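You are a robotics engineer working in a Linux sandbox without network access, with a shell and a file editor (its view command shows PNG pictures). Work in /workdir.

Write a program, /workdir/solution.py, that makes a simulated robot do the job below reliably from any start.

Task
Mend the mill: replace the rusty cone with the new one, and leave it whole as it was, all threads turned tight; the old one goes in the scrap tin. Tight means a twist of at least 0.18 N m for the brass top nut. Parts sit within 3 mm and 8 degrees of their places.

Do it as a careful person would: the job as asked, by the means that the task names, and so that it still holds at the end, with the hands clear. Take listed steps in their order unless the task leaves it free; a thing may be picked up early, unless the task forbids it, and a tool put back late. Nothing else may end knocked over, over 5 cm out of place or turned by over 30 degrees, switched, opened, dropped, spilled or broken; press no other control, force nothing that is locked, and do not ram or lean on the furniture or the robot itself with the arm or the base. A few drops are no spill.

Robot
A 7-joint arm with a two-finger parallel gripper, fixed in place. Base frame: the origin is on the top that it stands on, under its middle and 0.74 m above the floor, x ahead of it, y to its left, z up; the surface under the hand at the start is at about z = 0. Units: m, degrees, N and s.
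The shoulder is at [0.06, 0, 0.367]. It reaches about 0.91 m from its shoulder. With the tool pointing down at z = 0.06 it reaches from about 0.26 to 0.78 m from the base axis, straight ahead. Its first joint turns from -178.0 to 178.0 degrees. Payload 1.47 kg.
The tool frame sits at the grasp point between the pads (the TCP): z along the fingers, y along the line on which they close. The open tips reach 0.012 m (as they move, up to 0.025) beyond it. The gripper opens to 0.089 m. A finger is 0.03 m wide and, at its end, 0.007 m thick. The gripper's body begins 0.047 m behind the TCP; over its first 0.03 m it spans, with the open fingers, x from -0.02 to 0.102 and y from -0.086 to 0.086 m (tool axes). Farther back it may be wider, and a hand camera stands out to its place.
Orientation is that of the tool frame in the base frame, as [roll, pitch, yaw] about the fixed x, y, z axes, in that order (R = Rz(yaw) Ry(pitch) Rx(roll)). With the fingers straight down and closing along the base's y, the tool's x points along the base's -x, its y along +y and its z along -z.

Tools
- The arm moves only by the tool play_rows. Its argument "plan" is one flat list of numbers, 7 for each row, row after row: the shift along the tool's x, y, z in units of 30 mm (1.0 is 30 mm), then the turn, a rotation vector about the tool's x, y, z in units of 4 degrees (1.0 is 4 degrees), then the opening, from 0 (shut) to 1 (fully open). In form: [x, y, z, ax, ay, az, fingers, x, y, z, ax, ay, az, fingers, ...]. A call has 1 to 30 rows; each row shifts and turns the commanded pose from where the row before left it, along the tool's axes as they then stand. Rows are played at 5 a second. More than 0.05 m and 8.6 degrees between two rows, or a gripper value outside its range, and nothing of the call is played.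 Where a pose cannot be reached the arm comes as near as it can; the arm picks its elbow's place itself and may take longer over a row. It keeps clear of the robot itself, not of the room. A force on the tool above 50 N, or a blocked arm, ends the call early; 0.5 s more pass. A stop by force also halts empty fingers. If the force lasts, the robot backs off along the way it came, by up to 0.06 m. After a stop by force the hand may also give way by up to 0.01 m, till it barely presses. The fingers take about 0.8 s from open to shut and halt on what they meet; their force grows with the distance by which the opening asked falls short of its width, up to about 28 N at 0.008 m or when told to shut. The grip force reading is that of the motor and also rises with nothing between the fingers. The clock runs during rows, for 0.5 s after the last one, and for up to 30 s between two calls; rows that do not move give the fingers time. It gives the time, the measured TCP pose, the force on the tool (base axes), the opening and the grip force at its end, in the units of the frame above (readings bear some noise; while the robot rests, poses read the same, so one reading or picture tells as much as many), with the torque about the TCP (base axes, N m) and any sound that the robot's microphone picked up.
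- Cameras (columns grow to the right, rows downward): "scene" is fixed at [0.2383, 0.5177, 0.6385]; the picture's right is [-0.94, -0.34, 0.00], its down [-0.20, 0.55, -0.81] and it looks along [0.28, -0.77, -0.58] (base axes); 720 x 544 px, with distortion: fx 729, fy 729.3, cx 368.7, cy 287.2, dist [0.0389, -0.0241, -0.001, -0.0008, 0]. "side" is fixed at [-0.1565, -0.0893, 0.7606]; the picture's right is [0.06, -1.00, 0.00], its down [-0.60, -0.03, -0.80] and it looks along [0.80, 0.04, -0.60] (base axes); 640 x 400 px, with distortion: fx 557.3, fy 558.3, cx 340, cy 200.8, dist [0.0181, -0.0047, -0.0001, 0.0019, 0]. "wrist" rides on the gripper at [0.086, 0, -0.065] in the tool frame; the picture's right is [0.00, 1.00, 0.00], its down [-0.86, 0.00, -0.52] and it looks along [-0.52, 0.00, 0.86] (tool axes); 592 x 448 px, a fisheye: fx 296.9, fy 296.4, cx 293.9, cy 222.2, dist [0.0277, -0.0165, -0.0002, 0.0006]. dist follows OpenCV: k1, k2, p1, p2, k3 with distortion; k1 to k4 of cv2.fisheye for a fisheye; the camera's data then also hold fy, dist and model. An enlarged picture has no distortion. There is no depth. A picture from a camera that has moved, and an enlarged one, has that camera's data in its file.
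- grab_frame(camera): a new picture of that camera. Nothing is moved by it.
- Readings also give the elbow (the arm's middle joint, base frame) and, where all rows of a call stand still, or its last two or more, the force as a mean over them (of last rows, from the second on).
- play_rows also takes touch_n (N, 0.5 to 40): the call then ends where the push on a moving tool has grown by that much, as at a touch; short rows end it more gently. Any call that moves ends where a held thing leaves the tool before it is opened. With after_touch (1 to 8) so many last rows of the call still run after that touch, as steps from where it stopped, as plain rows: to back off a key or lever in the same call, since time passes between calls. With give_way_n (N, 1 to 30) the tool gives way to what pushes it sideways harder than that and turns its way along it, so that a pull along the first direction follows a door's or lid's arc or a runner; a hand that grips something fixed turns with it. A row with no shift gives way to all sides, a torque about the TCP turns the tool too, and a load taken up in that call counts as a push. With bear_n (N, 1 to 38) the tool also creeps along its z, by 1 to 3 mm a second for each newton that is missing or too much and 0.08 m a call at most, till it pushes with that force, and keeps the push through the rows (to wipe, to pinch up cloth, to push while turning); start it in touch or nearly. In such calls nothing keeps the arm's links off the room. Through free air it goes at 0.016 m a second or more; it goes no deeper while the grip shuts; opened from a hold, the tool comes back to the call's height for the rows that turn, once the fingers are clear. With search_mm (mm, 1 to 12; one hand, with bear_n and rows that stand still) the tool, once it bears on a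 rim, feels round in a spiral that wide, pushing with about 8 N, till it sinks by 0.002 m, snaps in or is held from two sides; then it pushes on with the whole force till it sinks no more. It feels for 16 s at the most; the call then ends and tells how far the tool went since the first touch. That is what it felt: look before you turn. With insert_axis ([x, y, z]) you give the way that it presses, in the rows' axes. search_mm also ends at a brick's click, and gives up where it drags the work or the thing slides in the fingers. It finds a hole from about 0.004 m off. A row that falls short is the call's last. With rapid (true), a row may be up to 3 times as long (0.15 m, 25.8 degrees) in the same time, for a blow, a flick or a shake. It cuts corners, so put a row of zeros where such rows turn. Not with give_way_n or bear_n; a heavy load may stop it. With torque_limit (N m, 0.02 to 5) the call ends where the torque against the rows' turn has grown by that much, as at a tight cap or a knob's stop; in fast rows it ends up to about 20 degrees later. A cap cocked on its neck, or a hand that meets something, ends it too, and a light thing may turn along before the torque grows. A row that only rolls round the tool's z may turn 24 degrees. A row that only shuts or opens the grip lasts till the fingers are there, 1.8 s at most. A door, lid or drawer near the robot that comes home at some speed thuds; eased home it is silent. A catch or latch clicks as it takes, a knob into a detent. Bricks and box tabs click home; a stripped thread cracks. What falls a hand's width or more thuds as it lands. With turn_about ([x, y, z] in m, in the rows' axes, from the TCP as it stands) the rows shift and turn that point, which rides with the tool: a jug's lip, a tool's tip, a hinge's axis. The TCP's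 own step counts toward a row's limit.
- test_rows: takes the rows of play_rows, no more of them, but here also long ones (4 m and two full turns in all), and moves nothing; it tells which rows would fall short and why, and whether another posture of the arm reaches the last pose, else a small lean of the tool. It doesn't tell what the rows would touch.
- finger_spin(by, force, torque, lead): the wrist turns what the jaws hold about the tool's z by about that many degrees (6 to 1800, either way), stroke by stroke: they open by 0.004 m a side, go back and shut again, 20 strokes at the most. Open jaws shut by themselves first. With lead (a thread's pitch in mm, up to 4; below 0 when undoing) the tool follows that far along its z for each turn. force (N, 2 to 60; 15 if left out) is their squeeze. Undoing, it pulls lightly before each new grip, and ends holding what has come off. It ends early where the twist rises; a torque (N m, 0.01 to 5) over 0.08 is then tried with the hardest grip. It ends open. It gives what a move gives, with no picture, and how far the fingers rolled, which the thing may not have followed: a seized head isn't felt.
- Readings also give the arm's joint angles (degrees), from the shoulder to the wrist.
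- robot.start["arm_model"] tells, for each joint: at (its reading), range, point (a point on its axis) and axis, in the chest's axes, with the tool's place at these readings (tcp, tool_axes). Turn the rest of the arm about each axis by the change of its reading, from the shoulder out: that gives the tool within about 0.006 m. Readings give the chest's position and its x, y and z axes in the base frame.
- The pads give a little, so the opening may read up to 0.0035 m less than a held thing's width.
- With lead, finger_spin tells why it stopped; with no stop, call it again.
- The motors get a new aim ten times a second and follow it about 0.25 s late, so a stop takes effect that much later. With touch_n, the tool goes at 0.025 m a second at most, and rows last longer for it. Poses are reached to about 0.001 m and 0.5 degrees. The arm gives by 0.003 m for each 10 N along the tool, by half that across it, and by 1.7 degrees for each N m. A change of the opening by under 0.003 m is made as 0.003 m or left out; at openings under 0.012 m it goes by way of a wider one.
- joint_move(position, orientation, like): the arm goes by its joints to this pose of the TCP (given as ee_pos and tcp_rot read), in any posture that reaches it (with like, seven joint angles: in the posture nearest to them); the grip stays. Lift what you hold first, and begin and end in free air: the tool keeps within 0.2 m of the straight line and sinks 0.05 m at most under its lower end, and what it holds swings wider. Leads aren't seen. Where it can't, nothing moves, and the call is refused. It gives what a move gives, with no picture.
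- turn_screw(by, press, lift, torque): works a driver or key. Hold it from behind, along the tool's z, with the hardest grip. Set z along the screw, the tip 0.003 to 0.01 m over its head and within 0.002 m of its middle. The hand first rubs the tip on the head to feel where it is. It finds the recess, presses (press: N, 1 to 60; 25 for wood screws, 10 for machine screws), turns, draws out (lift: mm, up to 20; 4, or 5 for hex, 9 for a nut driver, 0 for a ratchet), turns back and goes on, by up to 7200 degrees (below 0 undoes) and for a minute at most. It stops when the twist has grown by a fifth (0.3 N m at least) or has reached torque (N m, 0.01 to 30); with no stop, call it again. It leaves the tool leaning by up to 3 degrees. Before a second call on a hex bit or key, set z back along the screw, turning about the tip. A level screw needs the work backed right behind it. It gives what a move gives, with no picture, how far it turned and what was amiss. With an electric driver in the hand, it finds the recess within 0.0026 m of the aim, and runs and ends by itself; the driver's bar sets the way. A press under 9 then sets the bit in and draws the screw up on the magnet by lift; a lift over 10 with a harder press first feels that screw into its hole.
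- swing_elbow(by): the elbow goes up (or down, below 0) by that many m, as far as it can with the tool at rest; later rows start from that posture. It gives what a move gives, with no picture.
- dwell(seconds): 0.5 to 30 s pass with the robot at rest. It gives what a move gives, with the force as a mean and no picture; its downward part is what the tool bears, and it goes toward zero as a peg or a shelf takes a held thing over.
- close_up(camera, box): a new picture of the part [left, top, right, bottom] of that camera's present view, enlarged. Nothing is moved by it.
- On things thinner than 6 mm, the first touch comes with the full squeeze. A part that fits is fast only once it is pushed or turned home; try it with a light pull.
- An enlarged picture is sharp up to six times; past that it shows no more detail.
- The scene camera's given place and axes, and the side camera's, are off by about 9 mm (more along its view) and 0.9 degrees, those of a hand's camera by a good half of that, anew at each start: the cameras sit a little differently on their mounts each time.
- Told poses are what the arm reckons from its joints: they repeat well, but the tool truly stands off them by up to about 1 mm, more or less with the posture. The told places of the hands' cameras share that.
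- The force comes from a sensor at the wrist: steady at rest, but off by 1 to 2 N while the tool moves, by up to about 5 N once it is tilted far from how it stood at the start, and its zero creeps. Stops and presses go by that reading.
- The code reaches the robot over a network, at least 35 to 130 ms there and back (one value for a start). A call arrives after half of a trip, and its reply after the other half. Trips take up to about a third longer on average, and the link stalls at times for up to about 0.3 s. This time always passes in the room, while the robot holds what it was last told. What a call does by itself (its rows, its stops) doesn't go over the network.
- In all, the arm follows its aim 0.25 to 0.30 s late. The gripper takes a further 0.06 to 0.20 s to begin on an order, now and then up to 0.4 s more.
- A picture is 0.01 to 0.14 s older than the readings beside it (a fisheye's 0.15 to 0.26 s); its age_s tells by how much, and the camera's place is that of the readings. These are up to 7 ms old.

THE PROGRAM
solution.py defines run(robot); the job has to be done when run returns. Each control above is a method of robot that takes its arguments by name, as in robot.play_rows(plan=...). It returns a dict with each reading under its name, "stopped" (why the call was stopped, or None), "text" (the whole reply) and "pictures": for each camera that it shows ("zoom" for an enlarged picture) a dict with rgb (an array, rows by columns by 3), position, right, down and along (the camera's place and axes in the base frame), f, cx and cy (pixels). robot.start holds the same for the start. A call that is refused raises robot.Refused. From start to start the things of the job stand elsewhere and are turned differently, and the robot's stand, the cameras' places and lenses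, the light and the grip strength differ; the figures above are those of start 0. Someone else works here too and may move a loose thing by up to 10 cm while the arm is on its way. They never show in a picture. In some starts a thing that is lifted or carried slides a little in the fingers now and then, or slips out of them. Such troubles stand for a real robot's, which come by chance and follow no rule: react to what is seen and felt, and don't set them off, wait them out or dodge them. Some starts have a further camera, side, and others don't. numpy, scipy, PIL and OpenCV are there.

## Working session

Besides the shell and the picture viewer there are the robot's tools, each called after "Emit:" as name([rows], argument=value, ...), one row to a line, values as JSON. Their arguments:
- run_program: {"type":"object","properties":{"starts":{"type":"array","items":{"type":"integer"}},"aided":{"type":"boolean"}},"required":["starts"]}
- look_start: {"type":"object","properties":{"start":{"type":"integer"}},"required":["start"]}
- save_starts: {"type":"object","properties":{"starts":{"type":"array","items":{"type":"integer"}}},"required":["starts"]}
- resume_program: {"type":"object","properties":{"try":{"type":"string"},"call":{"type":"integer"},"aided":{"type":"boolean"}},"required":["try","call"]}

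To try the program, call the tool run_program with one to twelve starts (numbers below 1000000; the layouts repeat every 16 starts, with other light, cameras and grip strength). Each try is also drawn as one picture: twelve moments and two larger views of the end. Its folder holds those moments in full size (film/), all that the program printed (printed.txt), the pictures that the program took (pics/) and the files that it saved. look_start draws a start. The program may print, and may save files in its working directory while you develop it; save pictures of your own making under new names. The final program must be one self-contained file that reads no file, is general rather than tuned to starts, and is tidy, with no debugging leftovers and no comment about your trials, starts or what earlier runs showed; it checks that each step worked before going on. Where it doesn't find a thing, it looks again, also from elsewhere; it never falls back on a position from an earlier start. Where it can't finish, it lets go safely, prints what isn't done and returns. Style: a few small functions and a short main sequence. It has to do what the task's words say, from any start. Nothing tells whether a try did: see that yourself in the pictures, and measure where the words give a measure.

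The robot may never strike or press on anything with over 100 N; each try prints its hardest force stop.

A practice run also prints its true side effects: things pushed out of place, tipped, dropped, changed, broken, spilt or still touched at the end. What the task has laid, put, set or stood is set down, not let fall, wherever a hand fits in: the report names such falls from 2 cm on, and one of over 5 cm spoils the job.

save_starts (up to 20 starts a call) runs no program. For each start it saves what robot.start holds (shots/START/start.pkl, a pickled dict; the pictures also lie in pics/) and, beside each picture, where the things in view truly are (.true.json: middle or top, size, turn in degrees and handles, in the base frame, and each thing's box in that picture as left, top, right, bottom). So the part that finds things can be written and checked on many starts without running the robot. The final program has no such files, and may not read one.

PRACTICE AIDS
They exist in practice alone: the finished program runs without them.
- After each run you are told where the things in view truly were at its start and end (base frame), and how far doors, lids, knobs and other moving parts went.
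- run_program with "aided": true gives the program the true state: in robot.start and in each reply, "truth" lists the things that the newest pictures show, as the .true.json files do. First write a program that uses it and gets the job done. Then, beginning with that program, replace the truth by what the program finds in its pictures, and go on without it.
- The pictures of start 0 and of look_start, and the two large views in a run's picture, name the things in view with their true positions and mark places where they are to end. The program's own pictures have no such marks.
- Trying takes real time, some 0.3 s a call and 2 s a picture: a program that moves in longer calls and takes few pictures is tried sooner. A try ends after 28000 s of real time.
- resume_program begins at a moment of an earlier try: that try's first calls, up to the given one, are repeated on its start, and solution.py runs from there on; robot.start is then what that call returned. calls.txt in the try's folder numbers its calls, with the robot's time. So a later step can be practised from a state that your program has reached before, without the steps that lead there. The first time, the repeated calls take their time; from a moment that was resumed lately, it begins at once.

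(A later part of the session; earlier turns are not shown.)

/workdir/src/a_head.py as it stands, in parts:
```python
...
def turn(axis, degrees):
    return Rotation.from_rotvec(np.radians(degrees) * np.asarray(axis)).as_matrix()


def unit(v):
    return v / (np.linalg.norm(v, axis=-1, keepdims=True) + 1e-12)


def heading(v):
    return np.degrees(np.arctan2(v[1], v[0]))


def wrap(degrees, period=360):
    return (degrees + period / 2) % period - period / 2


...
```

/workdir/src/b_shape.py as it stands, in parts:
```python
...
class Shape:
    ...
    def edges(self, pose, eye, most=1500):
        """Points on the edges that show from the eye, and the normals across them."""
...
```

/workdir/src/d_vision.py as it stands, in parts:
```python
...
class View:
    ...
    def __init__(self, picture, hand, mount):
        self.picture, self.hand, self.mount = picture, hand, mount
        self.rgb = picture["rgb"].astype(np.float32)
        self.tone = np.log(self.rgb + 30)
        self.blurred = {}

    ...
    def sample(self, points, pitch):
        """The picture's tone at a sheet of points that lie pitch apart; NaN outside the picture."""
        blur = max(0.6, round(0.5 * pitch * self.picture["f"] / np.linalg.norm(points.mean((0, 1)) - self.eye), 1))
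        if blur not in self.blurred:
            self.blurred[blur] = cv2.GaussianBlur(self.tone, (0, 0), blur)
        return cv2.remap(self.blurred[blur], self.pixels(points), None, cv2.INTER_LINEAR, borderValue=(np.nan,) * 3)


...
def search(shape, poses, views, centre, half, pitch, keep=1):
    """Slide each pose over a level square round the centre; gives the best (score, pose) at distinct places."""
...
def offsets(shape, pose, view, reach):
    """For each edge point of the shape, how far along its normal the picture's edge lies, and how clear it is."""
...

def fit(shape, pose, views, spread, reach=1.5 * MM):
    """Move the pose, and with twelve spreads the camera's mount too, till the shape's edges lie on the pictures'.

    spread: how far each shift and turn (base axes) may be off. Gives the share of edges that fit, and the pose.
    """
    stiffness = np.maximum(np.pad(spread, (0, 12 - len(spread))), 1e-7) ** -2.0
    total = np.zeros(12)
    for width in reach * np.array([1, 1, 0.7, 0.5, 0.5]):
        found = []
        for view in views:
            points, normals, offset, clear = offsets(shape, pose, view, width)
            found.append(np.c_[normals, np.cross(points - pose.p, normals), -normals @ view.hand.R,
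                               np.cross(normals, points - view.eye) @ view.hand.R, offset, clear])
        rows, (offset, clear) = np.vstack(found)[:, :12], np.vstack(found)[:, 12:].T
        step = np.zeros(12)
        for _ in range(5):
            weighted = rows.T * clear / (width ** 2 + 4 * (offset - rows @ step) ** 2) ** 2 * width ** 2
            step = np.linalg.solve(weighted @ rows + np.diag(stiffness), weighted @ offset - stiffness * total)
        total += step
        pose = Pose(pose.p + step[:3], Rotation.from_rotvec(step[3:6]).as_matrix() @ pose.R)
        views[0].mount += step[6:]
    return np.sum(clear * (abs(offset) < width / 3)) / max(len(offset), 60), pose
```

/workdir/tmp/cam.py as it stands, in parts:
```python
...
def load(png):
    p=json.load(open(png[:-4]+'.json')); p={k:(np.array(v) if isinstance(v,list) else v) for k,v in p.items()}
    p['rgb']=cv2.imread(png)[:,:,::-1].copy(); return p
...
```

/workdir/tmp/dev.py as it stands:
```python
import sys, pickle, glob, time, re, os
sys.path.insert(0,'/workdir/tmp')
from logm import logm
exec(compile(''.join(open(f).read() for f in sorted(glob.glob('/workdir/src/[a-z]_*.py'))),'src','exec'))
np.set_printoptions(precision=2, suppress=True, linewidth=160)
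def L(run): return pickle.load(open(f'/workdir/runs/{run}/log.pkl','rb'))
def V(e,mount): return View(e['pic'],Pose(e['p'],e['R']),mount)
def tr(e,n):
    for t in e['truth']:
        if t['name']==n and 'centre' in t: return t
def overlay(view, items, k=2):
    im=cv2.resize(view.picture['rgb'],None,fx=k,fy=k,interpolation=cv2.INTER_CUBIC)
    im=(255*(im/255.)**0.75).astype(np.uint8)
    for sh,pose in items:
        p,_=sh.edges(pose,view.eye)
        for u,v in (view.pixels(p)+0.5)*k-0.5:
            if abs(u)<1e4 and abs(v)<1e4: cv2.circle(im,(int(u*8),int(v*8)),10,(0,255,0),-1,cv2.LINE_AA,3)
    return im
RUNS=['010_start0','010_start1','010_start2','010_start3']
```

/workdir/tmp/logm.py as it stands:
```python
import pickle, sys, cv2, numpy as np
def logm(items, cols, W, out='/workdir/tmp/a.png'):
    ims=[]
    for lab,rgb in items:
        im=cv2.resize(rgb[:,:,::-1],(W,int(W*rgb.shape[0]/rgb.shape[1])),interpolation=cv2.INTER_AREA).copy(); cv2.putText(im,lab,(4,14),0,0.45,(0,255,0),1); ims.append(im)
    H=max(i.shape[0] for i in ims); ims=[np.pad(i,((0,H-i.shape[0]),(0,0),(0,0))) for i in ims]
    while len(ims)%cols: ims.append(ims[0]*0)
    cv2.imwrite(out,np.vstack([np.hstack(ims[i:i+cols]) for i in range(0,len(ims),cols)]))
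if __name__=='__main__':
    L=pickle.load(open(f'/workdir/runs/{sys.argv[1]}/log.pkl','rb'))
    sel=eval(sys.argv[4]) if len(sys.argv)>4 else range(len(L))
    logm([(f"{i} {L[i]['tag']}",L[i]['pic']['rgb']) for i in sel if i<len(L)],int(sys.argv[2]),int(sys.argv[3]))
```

View /workdir/tmp/a.png

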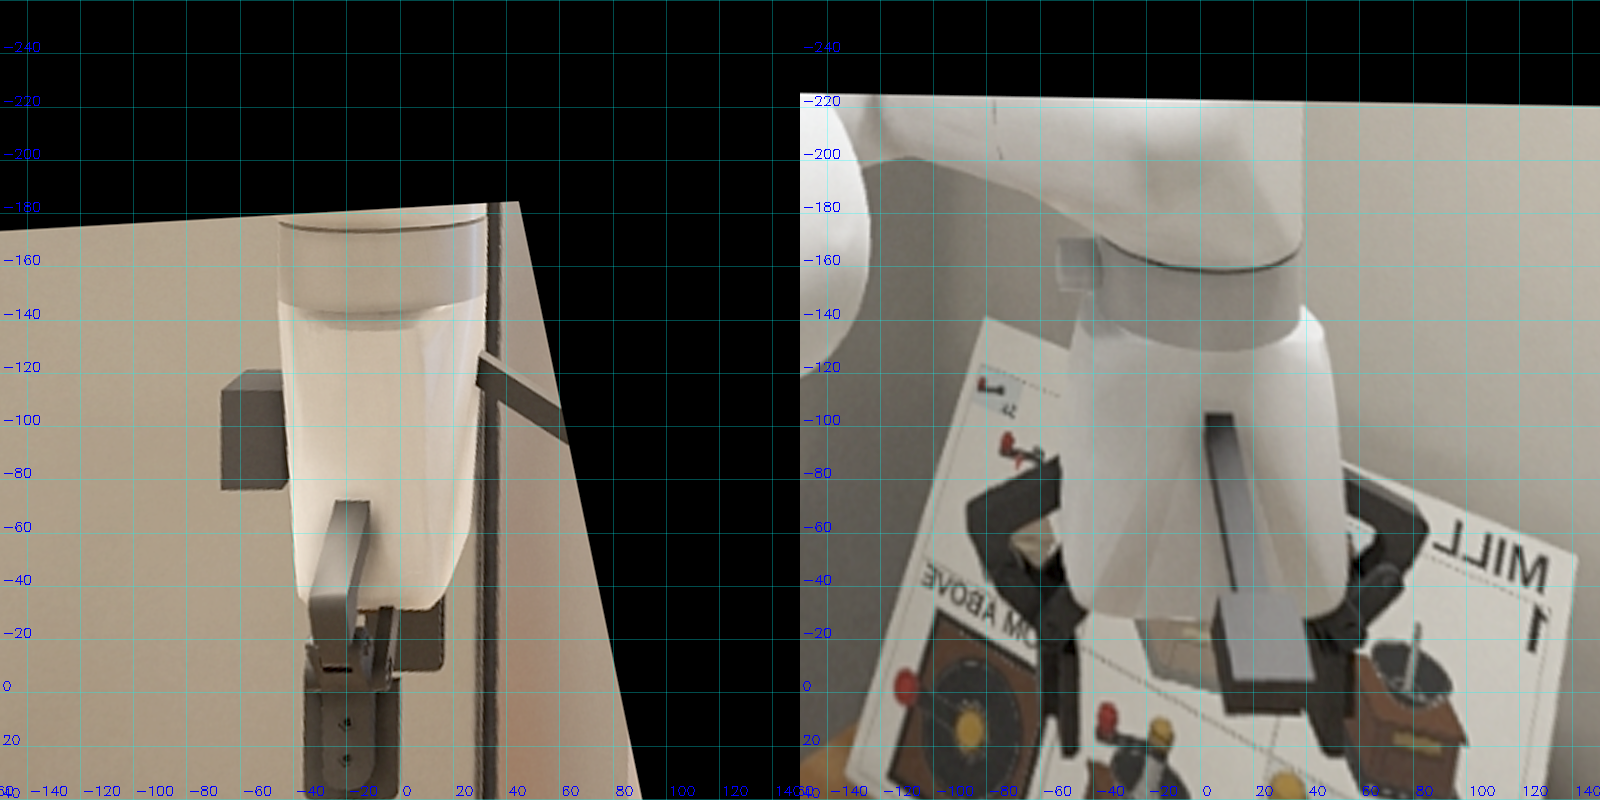

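```bash
cd /workdir; grep -n -A3 -E "finger|bear_n" runs/010_start3/printed.txt | cut -c1-420 | grep -v "^--" | head -70; ls runs/010_start3; grep -n -B3 -A4 "left" runs/010_start2/printed.txt | cut -c1-300
```

```text
21:34 finger by=-900 force=30 lead=-0.3 [0.2267, -0.411, 0.1776] y-101.9 e [0. 0. 0.] [0. 0. 0.] F [0.0, 0.4, -0.1] Tz 0.01 w 0.0392 0.0 j7 -148.2 
22:   > clock: 115.0 | mean force: [-0.03, 0.34, -0.14] | fingers rolled: -900.0 | strokes: 7
23-   # mill crank [0.22, -0.445, 0.152] -101.0 7 [0.129, 0.175]
24-   # brass top nut [0.227, -0.411, 0.165] 78.0 0 [0.154, 0.175]
25:35 finger by=-900 force=30 lead=-0.3 [0.2268, -0.4106, 0.1798] y-101.8 e [0. 0. 0.] [0. 0. 0.] F [0.4, 0.3, -0.1] Tz 0.01 w 0.0392 0.1 j7 -150.1 
26:   > clock: 189.9 | mean force: [0.48, 0.26, -0.02] | fingers rolled: -900.0 | strokes: 6
27-   # mill crank [0.22, -0.445, 0.152] -101.0 7 [0.129, 0.175]
28-   # brass top nut [0.227, -0.411, 0.168] -102.0 0 [0.157, 0.178]
29:36 finger by=-900 force=30 lead=-0.3 [0.2268, -0.411, 0.1853] y99.6 e [0. 0. 0.] [0. 0. 0.] F [0.1, 0.6, -1.0] Tz 0.0 w 0.0267 27.6 j7 5.2 it has come off its thread and is still held
30:   > clock: 258.3 | fingers rolled: -622.0 | strokes: 6 | stopped: it has come off its thread and is still held
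31-   # mill crank [0.221, -0.444, 0.152] -99.0 7 [0.129, 0.175]
32-   # brass top nut [0.227, -0.41, 0.175] 121.0 1 [0.164, 0.185]
33-37 play_r [0.2268, -0.4105, 0.2146] y99.6 e [-0.2  0.5 -0.4] [ 0.  -0.2  0. ] F [0.2, 0.6, -0.9] Tz 0.0 w 0.0267 27.4 j7 9.1 
86:79 play_r bear_n=8 search_mm=3 [0.2256, -0.4128, 0.1355] y79.4 e [0. 0. 0.] [0. 0. 0.] F [-0.3, 1.2, 0.2] Tz 0.02 w 0.0173 27.5 j7 19.1 stopped in row 5: it sank and bears again, or is held from two sides; the commanded pose is now the measured one
87-   > clock: 329.0 | mean force: [0.31, 1.34, 6.39] | joints allow a turn about the tool's z of: [180.0, -210.0] | the tool went since the first touch: [-0.0008, -0.0009, -0.0013] | stopped in row 5: it sank and bears again, or is held from two sides; the commanded pose is now the measured one
88-   # new cone [0.226, -0.411, 0.112] 79.0 0 [0.086, 0.138]
89-80 play_r [0.2256, -0.4129, 0.1355] y79.4 e [ 0.  -0.1  0. ] [0. 0. 0.] F [0.1, 0.7, -0.3] Tz 0.01 w 0.0397 0.1 j7 19.1 
104:94 play_r bear_n=8 search_mm=3 [0.2259, -0.4098, 0.163] y79.1 e [0. 0. 0.] [0. 0. 0.] F [1.9, -1.5, -1.3] Tz 0.0 w 0.0227 28.4 j7 22.2 stopped in row 5: it sank and bears again, or is held from two sides; the commanded pose is now the measured one
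105-   > clock: 352.4 | mean force: [-1.37, 1.15, 6.68] | joints allow a turn about the tool's z of: [180.0, -200.0] | the tool went since the first touch: [-0.0008, 0.0009, 0.0001] | stopped in row 5: it sank and bears again, or is held from two sides; the commanded pose is now the measured one
106-   # mill crank [0.221, -0.442, 0.155] -100.0 1 [0.138, 0.173]
107-95 play_r [0.2251, -0.4099, 0.163] y79.1 e [-0.8 -0.1  0. ] [-0.  -0.1  0. ] F [0.1, 0.5, -0.2] Tz 0.0 w 0.0451 0.0 j7 22.1 
122:109 play_r bear_n=8 search_mm=3 [0.2258, -0.4116, 0.1835] y77.7 e [0. 0. 0.] [0. 0. 0.] F [-0.8, 0.0, 0.9] Tz 0.0 w 0.0257 27.9 j7 26.7 stopped in row 5: it sank and bears again, or is held from two sides; the commanded pose is now the measured one
123-   > clock: 379.8 | mean force: [0.26, -0.57, 7.02] | joints allow a turn about the tool's z of: [180.0, -200.0] | the tool went since the first touch: [0.0001, 0.0005, -0.0003] | stopped in row 5: it sank and bears again, or is held from two sides; the commanded pose is now the measured one
124-   # brass top nut [0.227, -0.411, 0.169] 113.0 0 [0.158, 0.179]
125:110 finger by=900 force=30 lead=1.25 torque=0.3 [0.2259, -0.4098, 0.1804] y77.4 e [0. 0. 0.] [0. 0. 0.] F [-0.5, 0.2, 0.1] Tz 0.0 w 0.0392 0.0 j7 24.9 
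126:   > clock: 441.7 | mean force: [-0.55, 0.15, 0.18] | fingers rolled: 900.0 | strokes: 7
127-   # mill crank [0.221, -0.444, 0.152] -100.0 7 [0.129, 0.175]
128-   # brass top nut [0.227, -0.411, 0.166] -67.0 0 [0.155, 0.176]
129:111 finger by=900 force=30 lead=1.25 torque=0.3 [0.2255, -0.4105, 0.1778] y76.4 e [0. 0. 0.] [0. 0. 0.] F [-0.1, 0.4, 0.3] Tz 0.01 w 0.0392 0.0 j7 24.5 
130:   > clock: 505.5 | mean force: [-0.02, 0.58, 0.38] | fingers rolled: 900.0 | strokes: 7
131-   # mill crank [0.219, -0.443, 0.154] -103.0 3 [0.134, 0.173]
132-   # brass top nut [0.227, -0.411, 0.163] 112.0 0 [0.152, 0.173]
133:112 finger by=900 force=30 lead=1.25 torque=0.3 [0.2258, -0.4102, 0.1776] y97.4 e [0. 0. 0.] [0. 0. 0.] F [-0.5, 0.4, 0.4] Tz 0.01 w 0.0392 0.0 j7 4.9 the twist at the wrist rose to the torque asked for
134:   > clock: 543.5 | mean force: [-0.42, 0.25, 0.43] | fingers rolled: 393.0 | strokes: 5 | stopped: the twist at the wrist rose to the torque asked for
135-   # mill crank [0.219, -0.442, 0.155] -104.0 0 [0.138, 0.172]
136-   # brass top nut [0.227, -0.411, 0.161] 101.0 0 [0.151, 0.172]
137-113 play_r [0.2248, -0.4098, 0.2378] y97.4 e [-1.   0.4  0.2] [-0.4 -0.2  0. ] F [-0.4, 0.1, 0.5] Tz 0.01 w 0.0451 0.0 j7 12.3 
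calls.txt
film
film.png
log.pkl
pics
printed.txt
solution.py
80-71 play_r [0.2889, -0.3468, 0.1113] y44.2 e [-0.1  0.2 -0.7] [0. 0. 0.] F [0.0, 0.3, -0.3] Tz 0.01 w 0.0398 0.1 j7 73.7 
81-73 play_r [0.2896, -0.347, 0.0511] y44.2 e [0.6 0.  0.1] [0. 0. 0.] F [-0.1, 0.2, -0.2] Tz 0.01 w 0.0398 0.1 j7 69.4 
82-74 play_r [0.2895, -0.347, 0.0511] y44.2 e [0.5 0.  0.1] [0. 0. 0.] F [-0.2, 0.2, -0.3] Tz 0.0 w 0.0175 28.1 j7 69.4 
83:75 play_r [0.2887, -0.3467, 0.1887] y44.2 e [0. 0. 0.] [0. 0. 0.] F [-0.2, 0.3, -0.7] Tz 0.01 w 0.0 23.0 j7 78.2 stopped in row 4: the held thing left the tool; the commanded pose is now the measured one
84-   REL new cone [ -1. -50. 177.] 97 t 346.3
85:   > clock: 346.3 | joints allow a turn about the tool's z of: [90.0, -250.0] | stopped in row 4: the held thing left the tool; the commanded pose is now the measured one
86-76 dwell seconds=2 [0.2889, -0.3469, 0.1887] y44.2 e [0. 0. 0.] [0. 0. 0.] F [0.1, 0.0, -0.6] Tz 0.01 w 0.0 22.9 j7 78.1 
87-DROP new cone {'name': 'new cone', 'centre': [0.324, -0.382, 0.012], 'size': [0.032, 0.03, 0.052], 'yaw': 25.0, 'tilt': 97, 'foot_top_z': [-0.011, 0.034]} [ 0.2889 -0.3469  0.1887]
```

```bash
cd /workdir && python3 - <<'E'
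s=open('src/d_vision.py').read()
a=s.index('def fit(')
s=s[:a]+'''def fit(shape, pose, views, spread, reach=1.5 * MM):
    """Move the pose, and with twelve spreads the camera's mount too, till the shape's edges lie on the pictures'.

    spread: by how much each shift (m) and turn (rad) may be off, in the tool's axes at the first view.
    """
    stiffness = np.maximum(np.pad(spread, (0, 12 - len(spread))), 1e-7) ** -2.0
    total, axes = np.zeros(12), views[0].hand.R
    for width in reach * np.array([1, 1, 0.7, 0.5, 0.5]):
        found = []
        for view in views:
            points, normals, offset, clear = offsets(shape, pose, view, width)
            found.append(np.c_[normals @ axes, np.cross(points - pose.p, normals) @ axes, -normals @ view.hand.R,
                               np.cross(normals, points - view.eye) @ view.hand.R, offset, clear])
        rows, (offset, clear) = np.vstack(found)[:, :12], np.vstack(found)[:, 12:].T
        step = np.zeros(12)
        for _ in range(5):
            weighted = rows.T * clear * width ** 2 / (width ** 2 + 4 * (offset - rows @ step) ** 2) ** 2
            step = np.linalg.solve(weighted @ rows + np.diag(stiffness), weighted @ offset - stiffness * total)
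        total += step
        pose = Pose(pose.p + axes @ step[:3], Rotation.from_rotvec(axes @ step[3:6]).as_matrix() @ pose.R)
        views[0].mount += step[6:]
    return pose


def likeness(shape, pose, view):
    """How well the picture's edges run along the shape's: 0 by chance, 1 at best."""
    points, normals = shape.edges(pose, view.eye)
    ways = np.stack([normals, np.cross(normals, unit(view.eye - points))], 1) * 0.5 * MM
    slopes = (view.sample(points[:, None] + ways, 0.6 * MM) - view.sample(points[:, None] - ways, 0.6 * MM)) ** 2
    across, along = slopes[np.isfinite(slopes).all((1, 2))].mean(-1).T
    return np.sum((across - along) / (across + along + 0.02 ** 2)) / max(len(across), 0.7 * len(points))


def tint(view, points):
    """The colour at these points, whatever its brightness: log of red to green and of green to blue."""
    tone = view.sample(points[None], MM)[0]
    return np.median(-np.diff(np.nan_to_num(tone)), axis=0)


'''
s=s.replace("""        self.rgb = picture["rgb"].astype(np.float32)
        self.tone = np.log(self.rgb + 30)
        self.blurred = {}""","""        self.tone, self.blurred = np.log(picture["rgb"].astype(np.float32) + 30), {}""")
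open('src/d_vision.py','w').write(s)
E
cd tmp; cat > t8.py <<'E'
from dev import *
M=pickle.load(open('mounts.pkl','rb')); out=[]
SH={'nut':(NUT,'brass top nut',10.5),'crank':(CRANK,'mill crank',17),'old':(CONE,'rusty cone',26),'new':(CONE,'new cone',26)}
for run in RUNS:
    l=L(run); mount=M[run]
    for i,e in enumerate(l):
        if not e['tag'].startswith('held'): continue
        k=e['tag'].split()[1]; sh,n,hz=SH[k]; t=tr(e,n); v=V(e,mount); t0=time.time()
        R=turn(Z,heading(e['R'][:,0])); c=np.array(t['centre'])-hz*MM*Z-(33*MM*turn(Z,t['yaw'])[:,0] if k=='crank' else 0)
        dz={'nut':.026,'crank':.024}.get(k,.052)
        poses=[Pose((e['p'][2]-dz-d)*Z,R@turn(Y,a)@turn(Z,b)) for d in np.arange(-.004,.0101,.002) for a in(-8,0,8) for b in ((-6,0,6) if k=='crank' else (0,))]
        (s,p),=search(sh,poses,[v],e['p'],0.006,0.0007)
        p=Pose(p.p-e['R'][:,1]*((p.p-e['p'])@e['R'][:,1]),p.R)
        p=fit(sh,p,[v],[.005,.0005,.005,0,.15,.15],1.5*MM)
        rel=(p.p-e['p'])@e['R']*1000; a=p.R[:,2]@e['R']
        mk=np.outer(np.linspace(8,18,9),Z)*MM+(66*MM*X if k=='crank' else 0)
        print(run[-1],i,k,'s%.2f l%.2f'%(s,likeness(sh,p,v)),'rel',rel,'true',(c-e['p'])@e['R']*1000,'tilt %.1f'%np.degrees(a[0]),t['tilt'],'yaw %.1f'%wrap(heading(p.R[:,0])-t['yaw']) if k=='crank' else '',tint(v,p.p+mk@p.R.T),'%.1fs'%(time.time()-t0))
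        if run[-1]=='1': out.append((k,overlay(v,[(sh,p)])))
logm(out,3,520)
E
python3 t8.py
```

```text
0 13 nut s0.61 l0.71 rel [ 0.57  0.69 23.54] true [-0.8   0.32 24.3 ] tilt -2.2 1  [0.27 0.77] 0.2s
1 13 nut s0.65 l0.73 rel [-0.37 -0.17 20.33] true [-1.09  1.19 20.5 ] tilt -2.8 1  [0.12 0.66] 0.1s
1 15 crank s0.33 l0.50 rel [-3.44 -0.22 33.59] true [-0.57 -0.94 33.2 ] tilt -2.4 7 yaw -116.1 [0. 0.] 0.7s
1 17 old s0.69 l0.65 rel [ 0.25 -0.29 51.9 ] true [ 0.07  0.02 51.3 ] tilt -0.5 0  [0.51 0.32] 0.2s
1 21 new s0.25 l0.12 rel [-6.87 -0.14 53.32] true [-85.71 264.59 239.1 ] tilt -8.5 0  [0.12 0.11] 0.2s
1 25 crank s0.32 l0.44 rel [-0.96 -0.1  32.53] true [-0.84 -0.38 31.22] tilt -2.2 0 yaw -133.7 [0. 0.] 0.6s
1 29 nut s0.64 l0.63 rel [ 2.86  0.06 23.79] true [ 0.93 -0.64 24.32] tilt -2.1 1  [0.31 0.8 ] 0.1s
2 13 nut s0.65 l0.71 rel [ 1.32 -0.31 26.59] true [-0.24  0.39 27.6 ] tilt -3.5 1  [0.18 0.62] 0.1s
2 15 crank s0.53 l0.61 rel [-2.22 -0.   19.98] true [ 1.36 -0.74 23.4 ] tilt 6.3 7 yaw 1.0 [0. 0.] 0.7s
2 17 old s0.64 l0.46 rel [-6.44 -0.55 58.27] true [-0.41 -0.01 50.9 ] tilt 7.2 0  [0.53 0.31] 0.2s
3 13 nut s0.60 l0.70 rel [ 0.23 -0.18 20.22] true [-0.46 -0.21 21.1 ] tilt -2.7 1  [0.28 0.73] 0.1s
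3 15 crank s0.48 l0.55 rel [-3.23 -0.03 20.62] true [ 1.04 -0.67 23.4 ] tilt 5.4 7 yaw -0.1 [0. 0.] 0.6s
3 17 old s0.71 l0.66 rel [-2.36 -0.22 51.67] true [-1.01 -0.43 51.59] tilt 0.3 0  [0.5  0.34] 0.2s
3 20 new s0.66 l0.64 rel [-1.63 -0.11 50.89] true [-0.85 -0.66 50.69] tilt 0.2 0  [0.21 0.24] 0.2s
3 24 crank s0.44 l0.61 rel [-3.14  0.   26.95] true [ 0.22 -0.5  25.5 ] tilt -1.4 0 yaw 0.1 [0. 0.] 0.6s
3 28 nut s0.62 l0.65 rel [-0.07  0.   24.78] true [-0.74  0.05 25.3 ] tilt -2.3 0  [0.25 0.77] 0.1s
```

View /workdir/tmp/a.png

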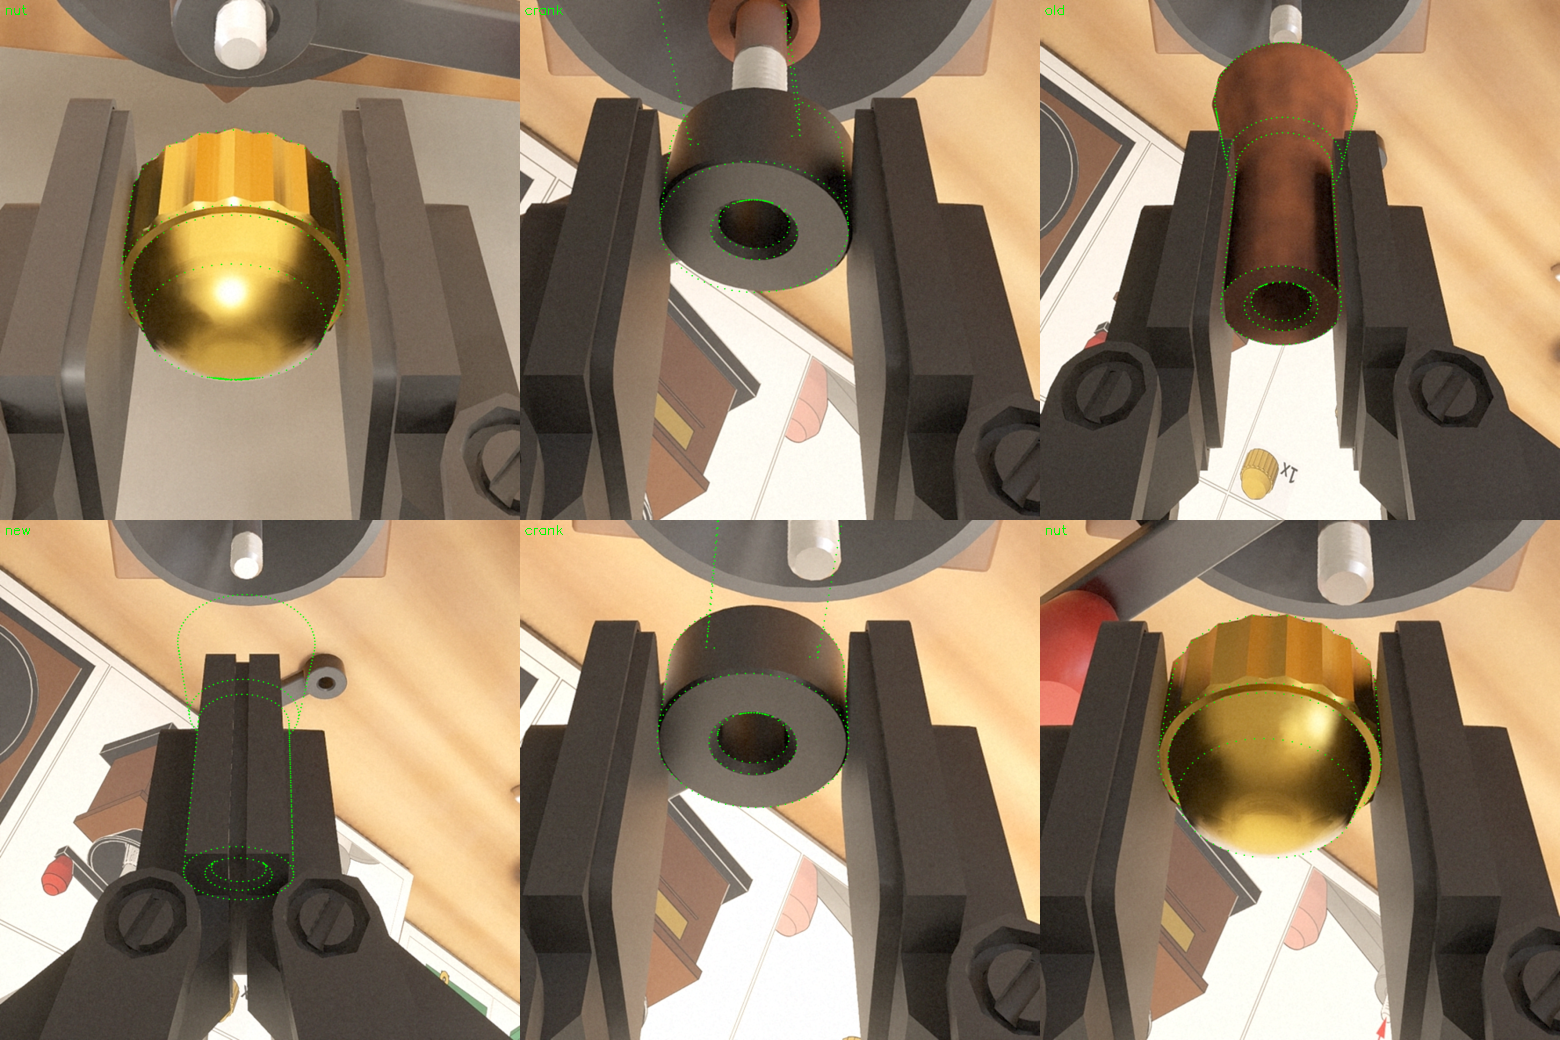

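```bash
cd /workdir; for r in 010_start0 010_start1 010_start2 010_start3; do echo == $r; grep REL runs/$r/printed.txt | sed 's/ t .*//; s/   REL //' | uniq | tr '\n' ';' | sed 's/brass top //g; s/mill //g; s/  */ /g'; echo; done; grep -h -i -E "nut.*(centre|\[)" runs/003_start0/printed.txt runs/004_start0/printed.txt runs/005_start0/printed.txt | head -0; ls runs/00[3-8]*/printed.txt; grep -n -E "play_r|#" runs/005_start0/printed.txt | cut -c1-150 | head -40
```

```text
== 010_start0
nut [-1. 0. 14.] 1;nut [-1. 0. 13.] 1;nut [-1. -1. 18.] 0;nut [-1. -0. 17.] 0;crank [-116. 6. -34.] 20;
== 010_start1
nut [-1. 1. 10.] 1;nut [-1. 1. 9.] 1;crank [-18. -29. 16.] 7;crank [-19. -29. 17.] 7;crank [-18. -28. 16.] 5;rusty cone [ 0. -0. 25.] 0;rusty cone [ 0. -0. 26.] 0;rusty cone [ 1. -1. 26.] 0;rusty cone [ 1. -0. 25.] 0;new cone [ 23. 31. 214.] 0;new cone [-86. 265. 213.] 0;new cone [-89. 276. 212.] 0;new cone [-89. 276. 151.] 0;crank [-21. -27. 15.] 0;crank [-21. -26. 15.] 0;nut [ 1. -1. 15.] 0;nut [ 1. -1. 15.] 1;nut [ 1. -1. 14.] 1;nut [ 1. -1. 14.] 0;
== 010_start2
nut [-0. 0. 17.] 1;nut [ 0. 0. 17.] 1;nut [-1. 0. 17.] 1;nut [ 0. 0. 16.] 0;crank [34. -1. 6.] 7;crank [34. -0. 6.] 7;crank [34. -0. 7.] 7;crank [33. 0. 5.] 5;rusty cone [-0. -1. 25.] 0;rusty cone [-0. 0. 26.] 0;rusty cone [ 0. -0. 28.] 0;rusty cone [-1. -0. 28.] 0;rusty cone [-0. -0. 28.] 0;new cone [ -1. -50. 177.] 97;
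== 010_start3
nut [-0. -0. 11.] 1;nut [-0. -1. 11.] 1;nut [ 0. -1. 11.] 1;nut [ 0. 0. 10.] 1;crank [34. -1. 6.] 7;crank [34. -1. 7.] 7;crank [34. -1. 7.] 9;crank [35. -1. 6.] 6;rusty cone [-0. 0. 26.] 0;rusty cone [-1. -0. 26.] 0;rusty cone [-1. -1. 25.] 0;rusty cone [ 0. 0. 25.] 0;rusty cone [-0. -1. 25.] 0;new cone [-1. -0. 25.] 0;new cone [-1. -1. 25.] 0;new cone [-0. -1. 25.] 0;new cone [-1. 0. 25.] 0;crank [33. -1. 8.] 0;crank [33. -0. 8.] 0;nut [-1. -0. 15.] 0;nut [-0. -1. 14.] 0;nut [-1. -1. 15.] 0;
runs/003_start0/printed.txt
runs/004_start0/printed.txt
runs/005_start0/printed.txt
runs/006_start0/printed.txt
runs/007_start4/printed.txt
runs/008_start4/printed.txt
2:1 play_rows {} -> [0.5513, -0.0085, 0.2006] [-179.1, 0.0, -160.5] F [0.6, 0.1, -0.8] T [-0.01, 0.09, -0.02] w 0.0255 27.5 stop None []
4:2 play_rows {} -> [0.5508, -0.0081, 0.2101] [-179.1, 0.0, -160.4] F [0.5, 0.1, -0.7] T [0.0, 0.07, -0.01] w 0.0255 28.1 stop None []
6:3 play_rows {} -> [0.551, -0.0083, 0.2201] [-179.2, 0.0, -160.4] F [0.5, 0.7, -0.4] T [-0.09, 0.08, -0.02] w 0.0255 28.2 stop None []
8:4 play_rows {} -> [0.5411, -0.0086, 0.2198] [-179.2, 0.0, -160.5] F [0.5, 0.1, -1.0] T [0.0, 0.07, -0.03] w 0.0255 27.9 stop None []
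10:5 play_rows {} -> [0.532, -0.0088, 0.2208] [-179.1, 0.1, -160.4] F [0.4, 0.2, -0.8] T [-0.02, 0.07, -0.01] w 0.0255 27.5 stop None []
12:6 play_rows {} -> [0.5219, -0.0092, 0.2202] [-179.1, 0.0, -160.5] F [0.5, 0.1, -0.7] T [0.0, 0.07, -0.01] w 0.0255 28.3 stop None []
14:7 play_rows {} -> [0.5111, -0.0089, 0.2206] [-179.1, 0.1, -160.4] F [0.2, 0.2, -0.9] T [-0.01, 0.03, -0.01] w 0.0255 28.0 stop None []
16:8 play_rows {} -> [0.481, -0.0087, 0.2203] [-179.1, 0.1, -160.4] F [0.3, 0.3, -0.8] T [-0.02, 0.06, -0.02] w 0.0255 28.3 stop None []
18:9 play_rows {} -> [0.4512, -0.0083, 0.2203] [-179.1, 0.1, -160.4] F [0.4, 0.1, -0.8] T [0.0, 0.07, -0.02] w 0.0255 28.1 stop None []
20:10 play_rows {} -> [0.4211, -0.0084, 0.221] [-179.1, 0.1, -160.4] F [0.2, 0.1, -1.0] T [0.01, 0.04, -0.01] w 0.0255 28.2 stop None []
22:11 play_rows {} -> [0.4212, -0.0083, 0.1899] [-179.1, 0.0, -160.4] F [0.5, 0.5, -1.2] T [-0.06, 0.08, -0.01] w 0.0255 27.7 stop None []
24:12 play_rows {} -> [0.4215, -0.0077, 0.1602] [-179.1, 0.0, -160.4] F [0.6, -0.1, -0.8] T [0.03, 0.09, -0.01] w 0.0255 27.7 stop None []
26:13 play_rows {} -> [0.4212, -0.0079, 0.1304] [-179.2, 0.0, -160.5] F [0.3, 0.4, -0.9] T [-0.04, 0.04, -0.02] w 0.0255 28.2 stop None []
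28:14 play_rows {} -> [0.4217, -0.0083, 0.1002] [-179.1, 0.0, -160.5] F [0.4, 0.1, -0.6] T [0.0, 0.07, -0.02] w 0.0255 27.9 stop None []
30:15 play_rows {} -> [0.4205, -0.0079, 0.0701] [-179.2, 0.0, -160.4] F [0.4, 0.2, -0.9] T [-0.01, 0.06, -0.02] w 0.0255 28.0 stop None []
32:16 play_rows {} -> [0.4207, -0.0077, 0.1001] [-179.1, 0.0, -160.4] F [0.4, 0.2, -1.0] T [0.0, 0.07, -0.02] w 0.0255 27.2 stop None []
34:17 play_rows {} -> [0.4209, -0.0079, 0.1303] [-179.2, 0.0, -160.4] F [0.2, -0.1, -0.8] T [0.03, 0.04, -0.02] w 0.0255 28.2 stop None []
36:18 play_rows {} -> [0.4207, -0.0081, 0.1611] [-179.1, 0.0, -160.4] F [0.4, 0.0, -0.8] T [0.01, 0.06, -0.03] w 0.0255 27.7 stop None []
38:19 play_rows {} -> [0.4213, 0.0212, 0.1603] [-179.1, 0.0, -160.5] F [0.5, -0.1, -0.7] T [0.02, 0.08, -0.02] w 0.0255 27.8 stop None []
40:20 play_rows {} -> [0.4209, 0.0517, 0.1608] [-179.1, 0.0, -160.5] F [0.4, -0.1, -0.8] T [0.03, 0.07, -0.02] w 0.0255 27.9 stop None []
```

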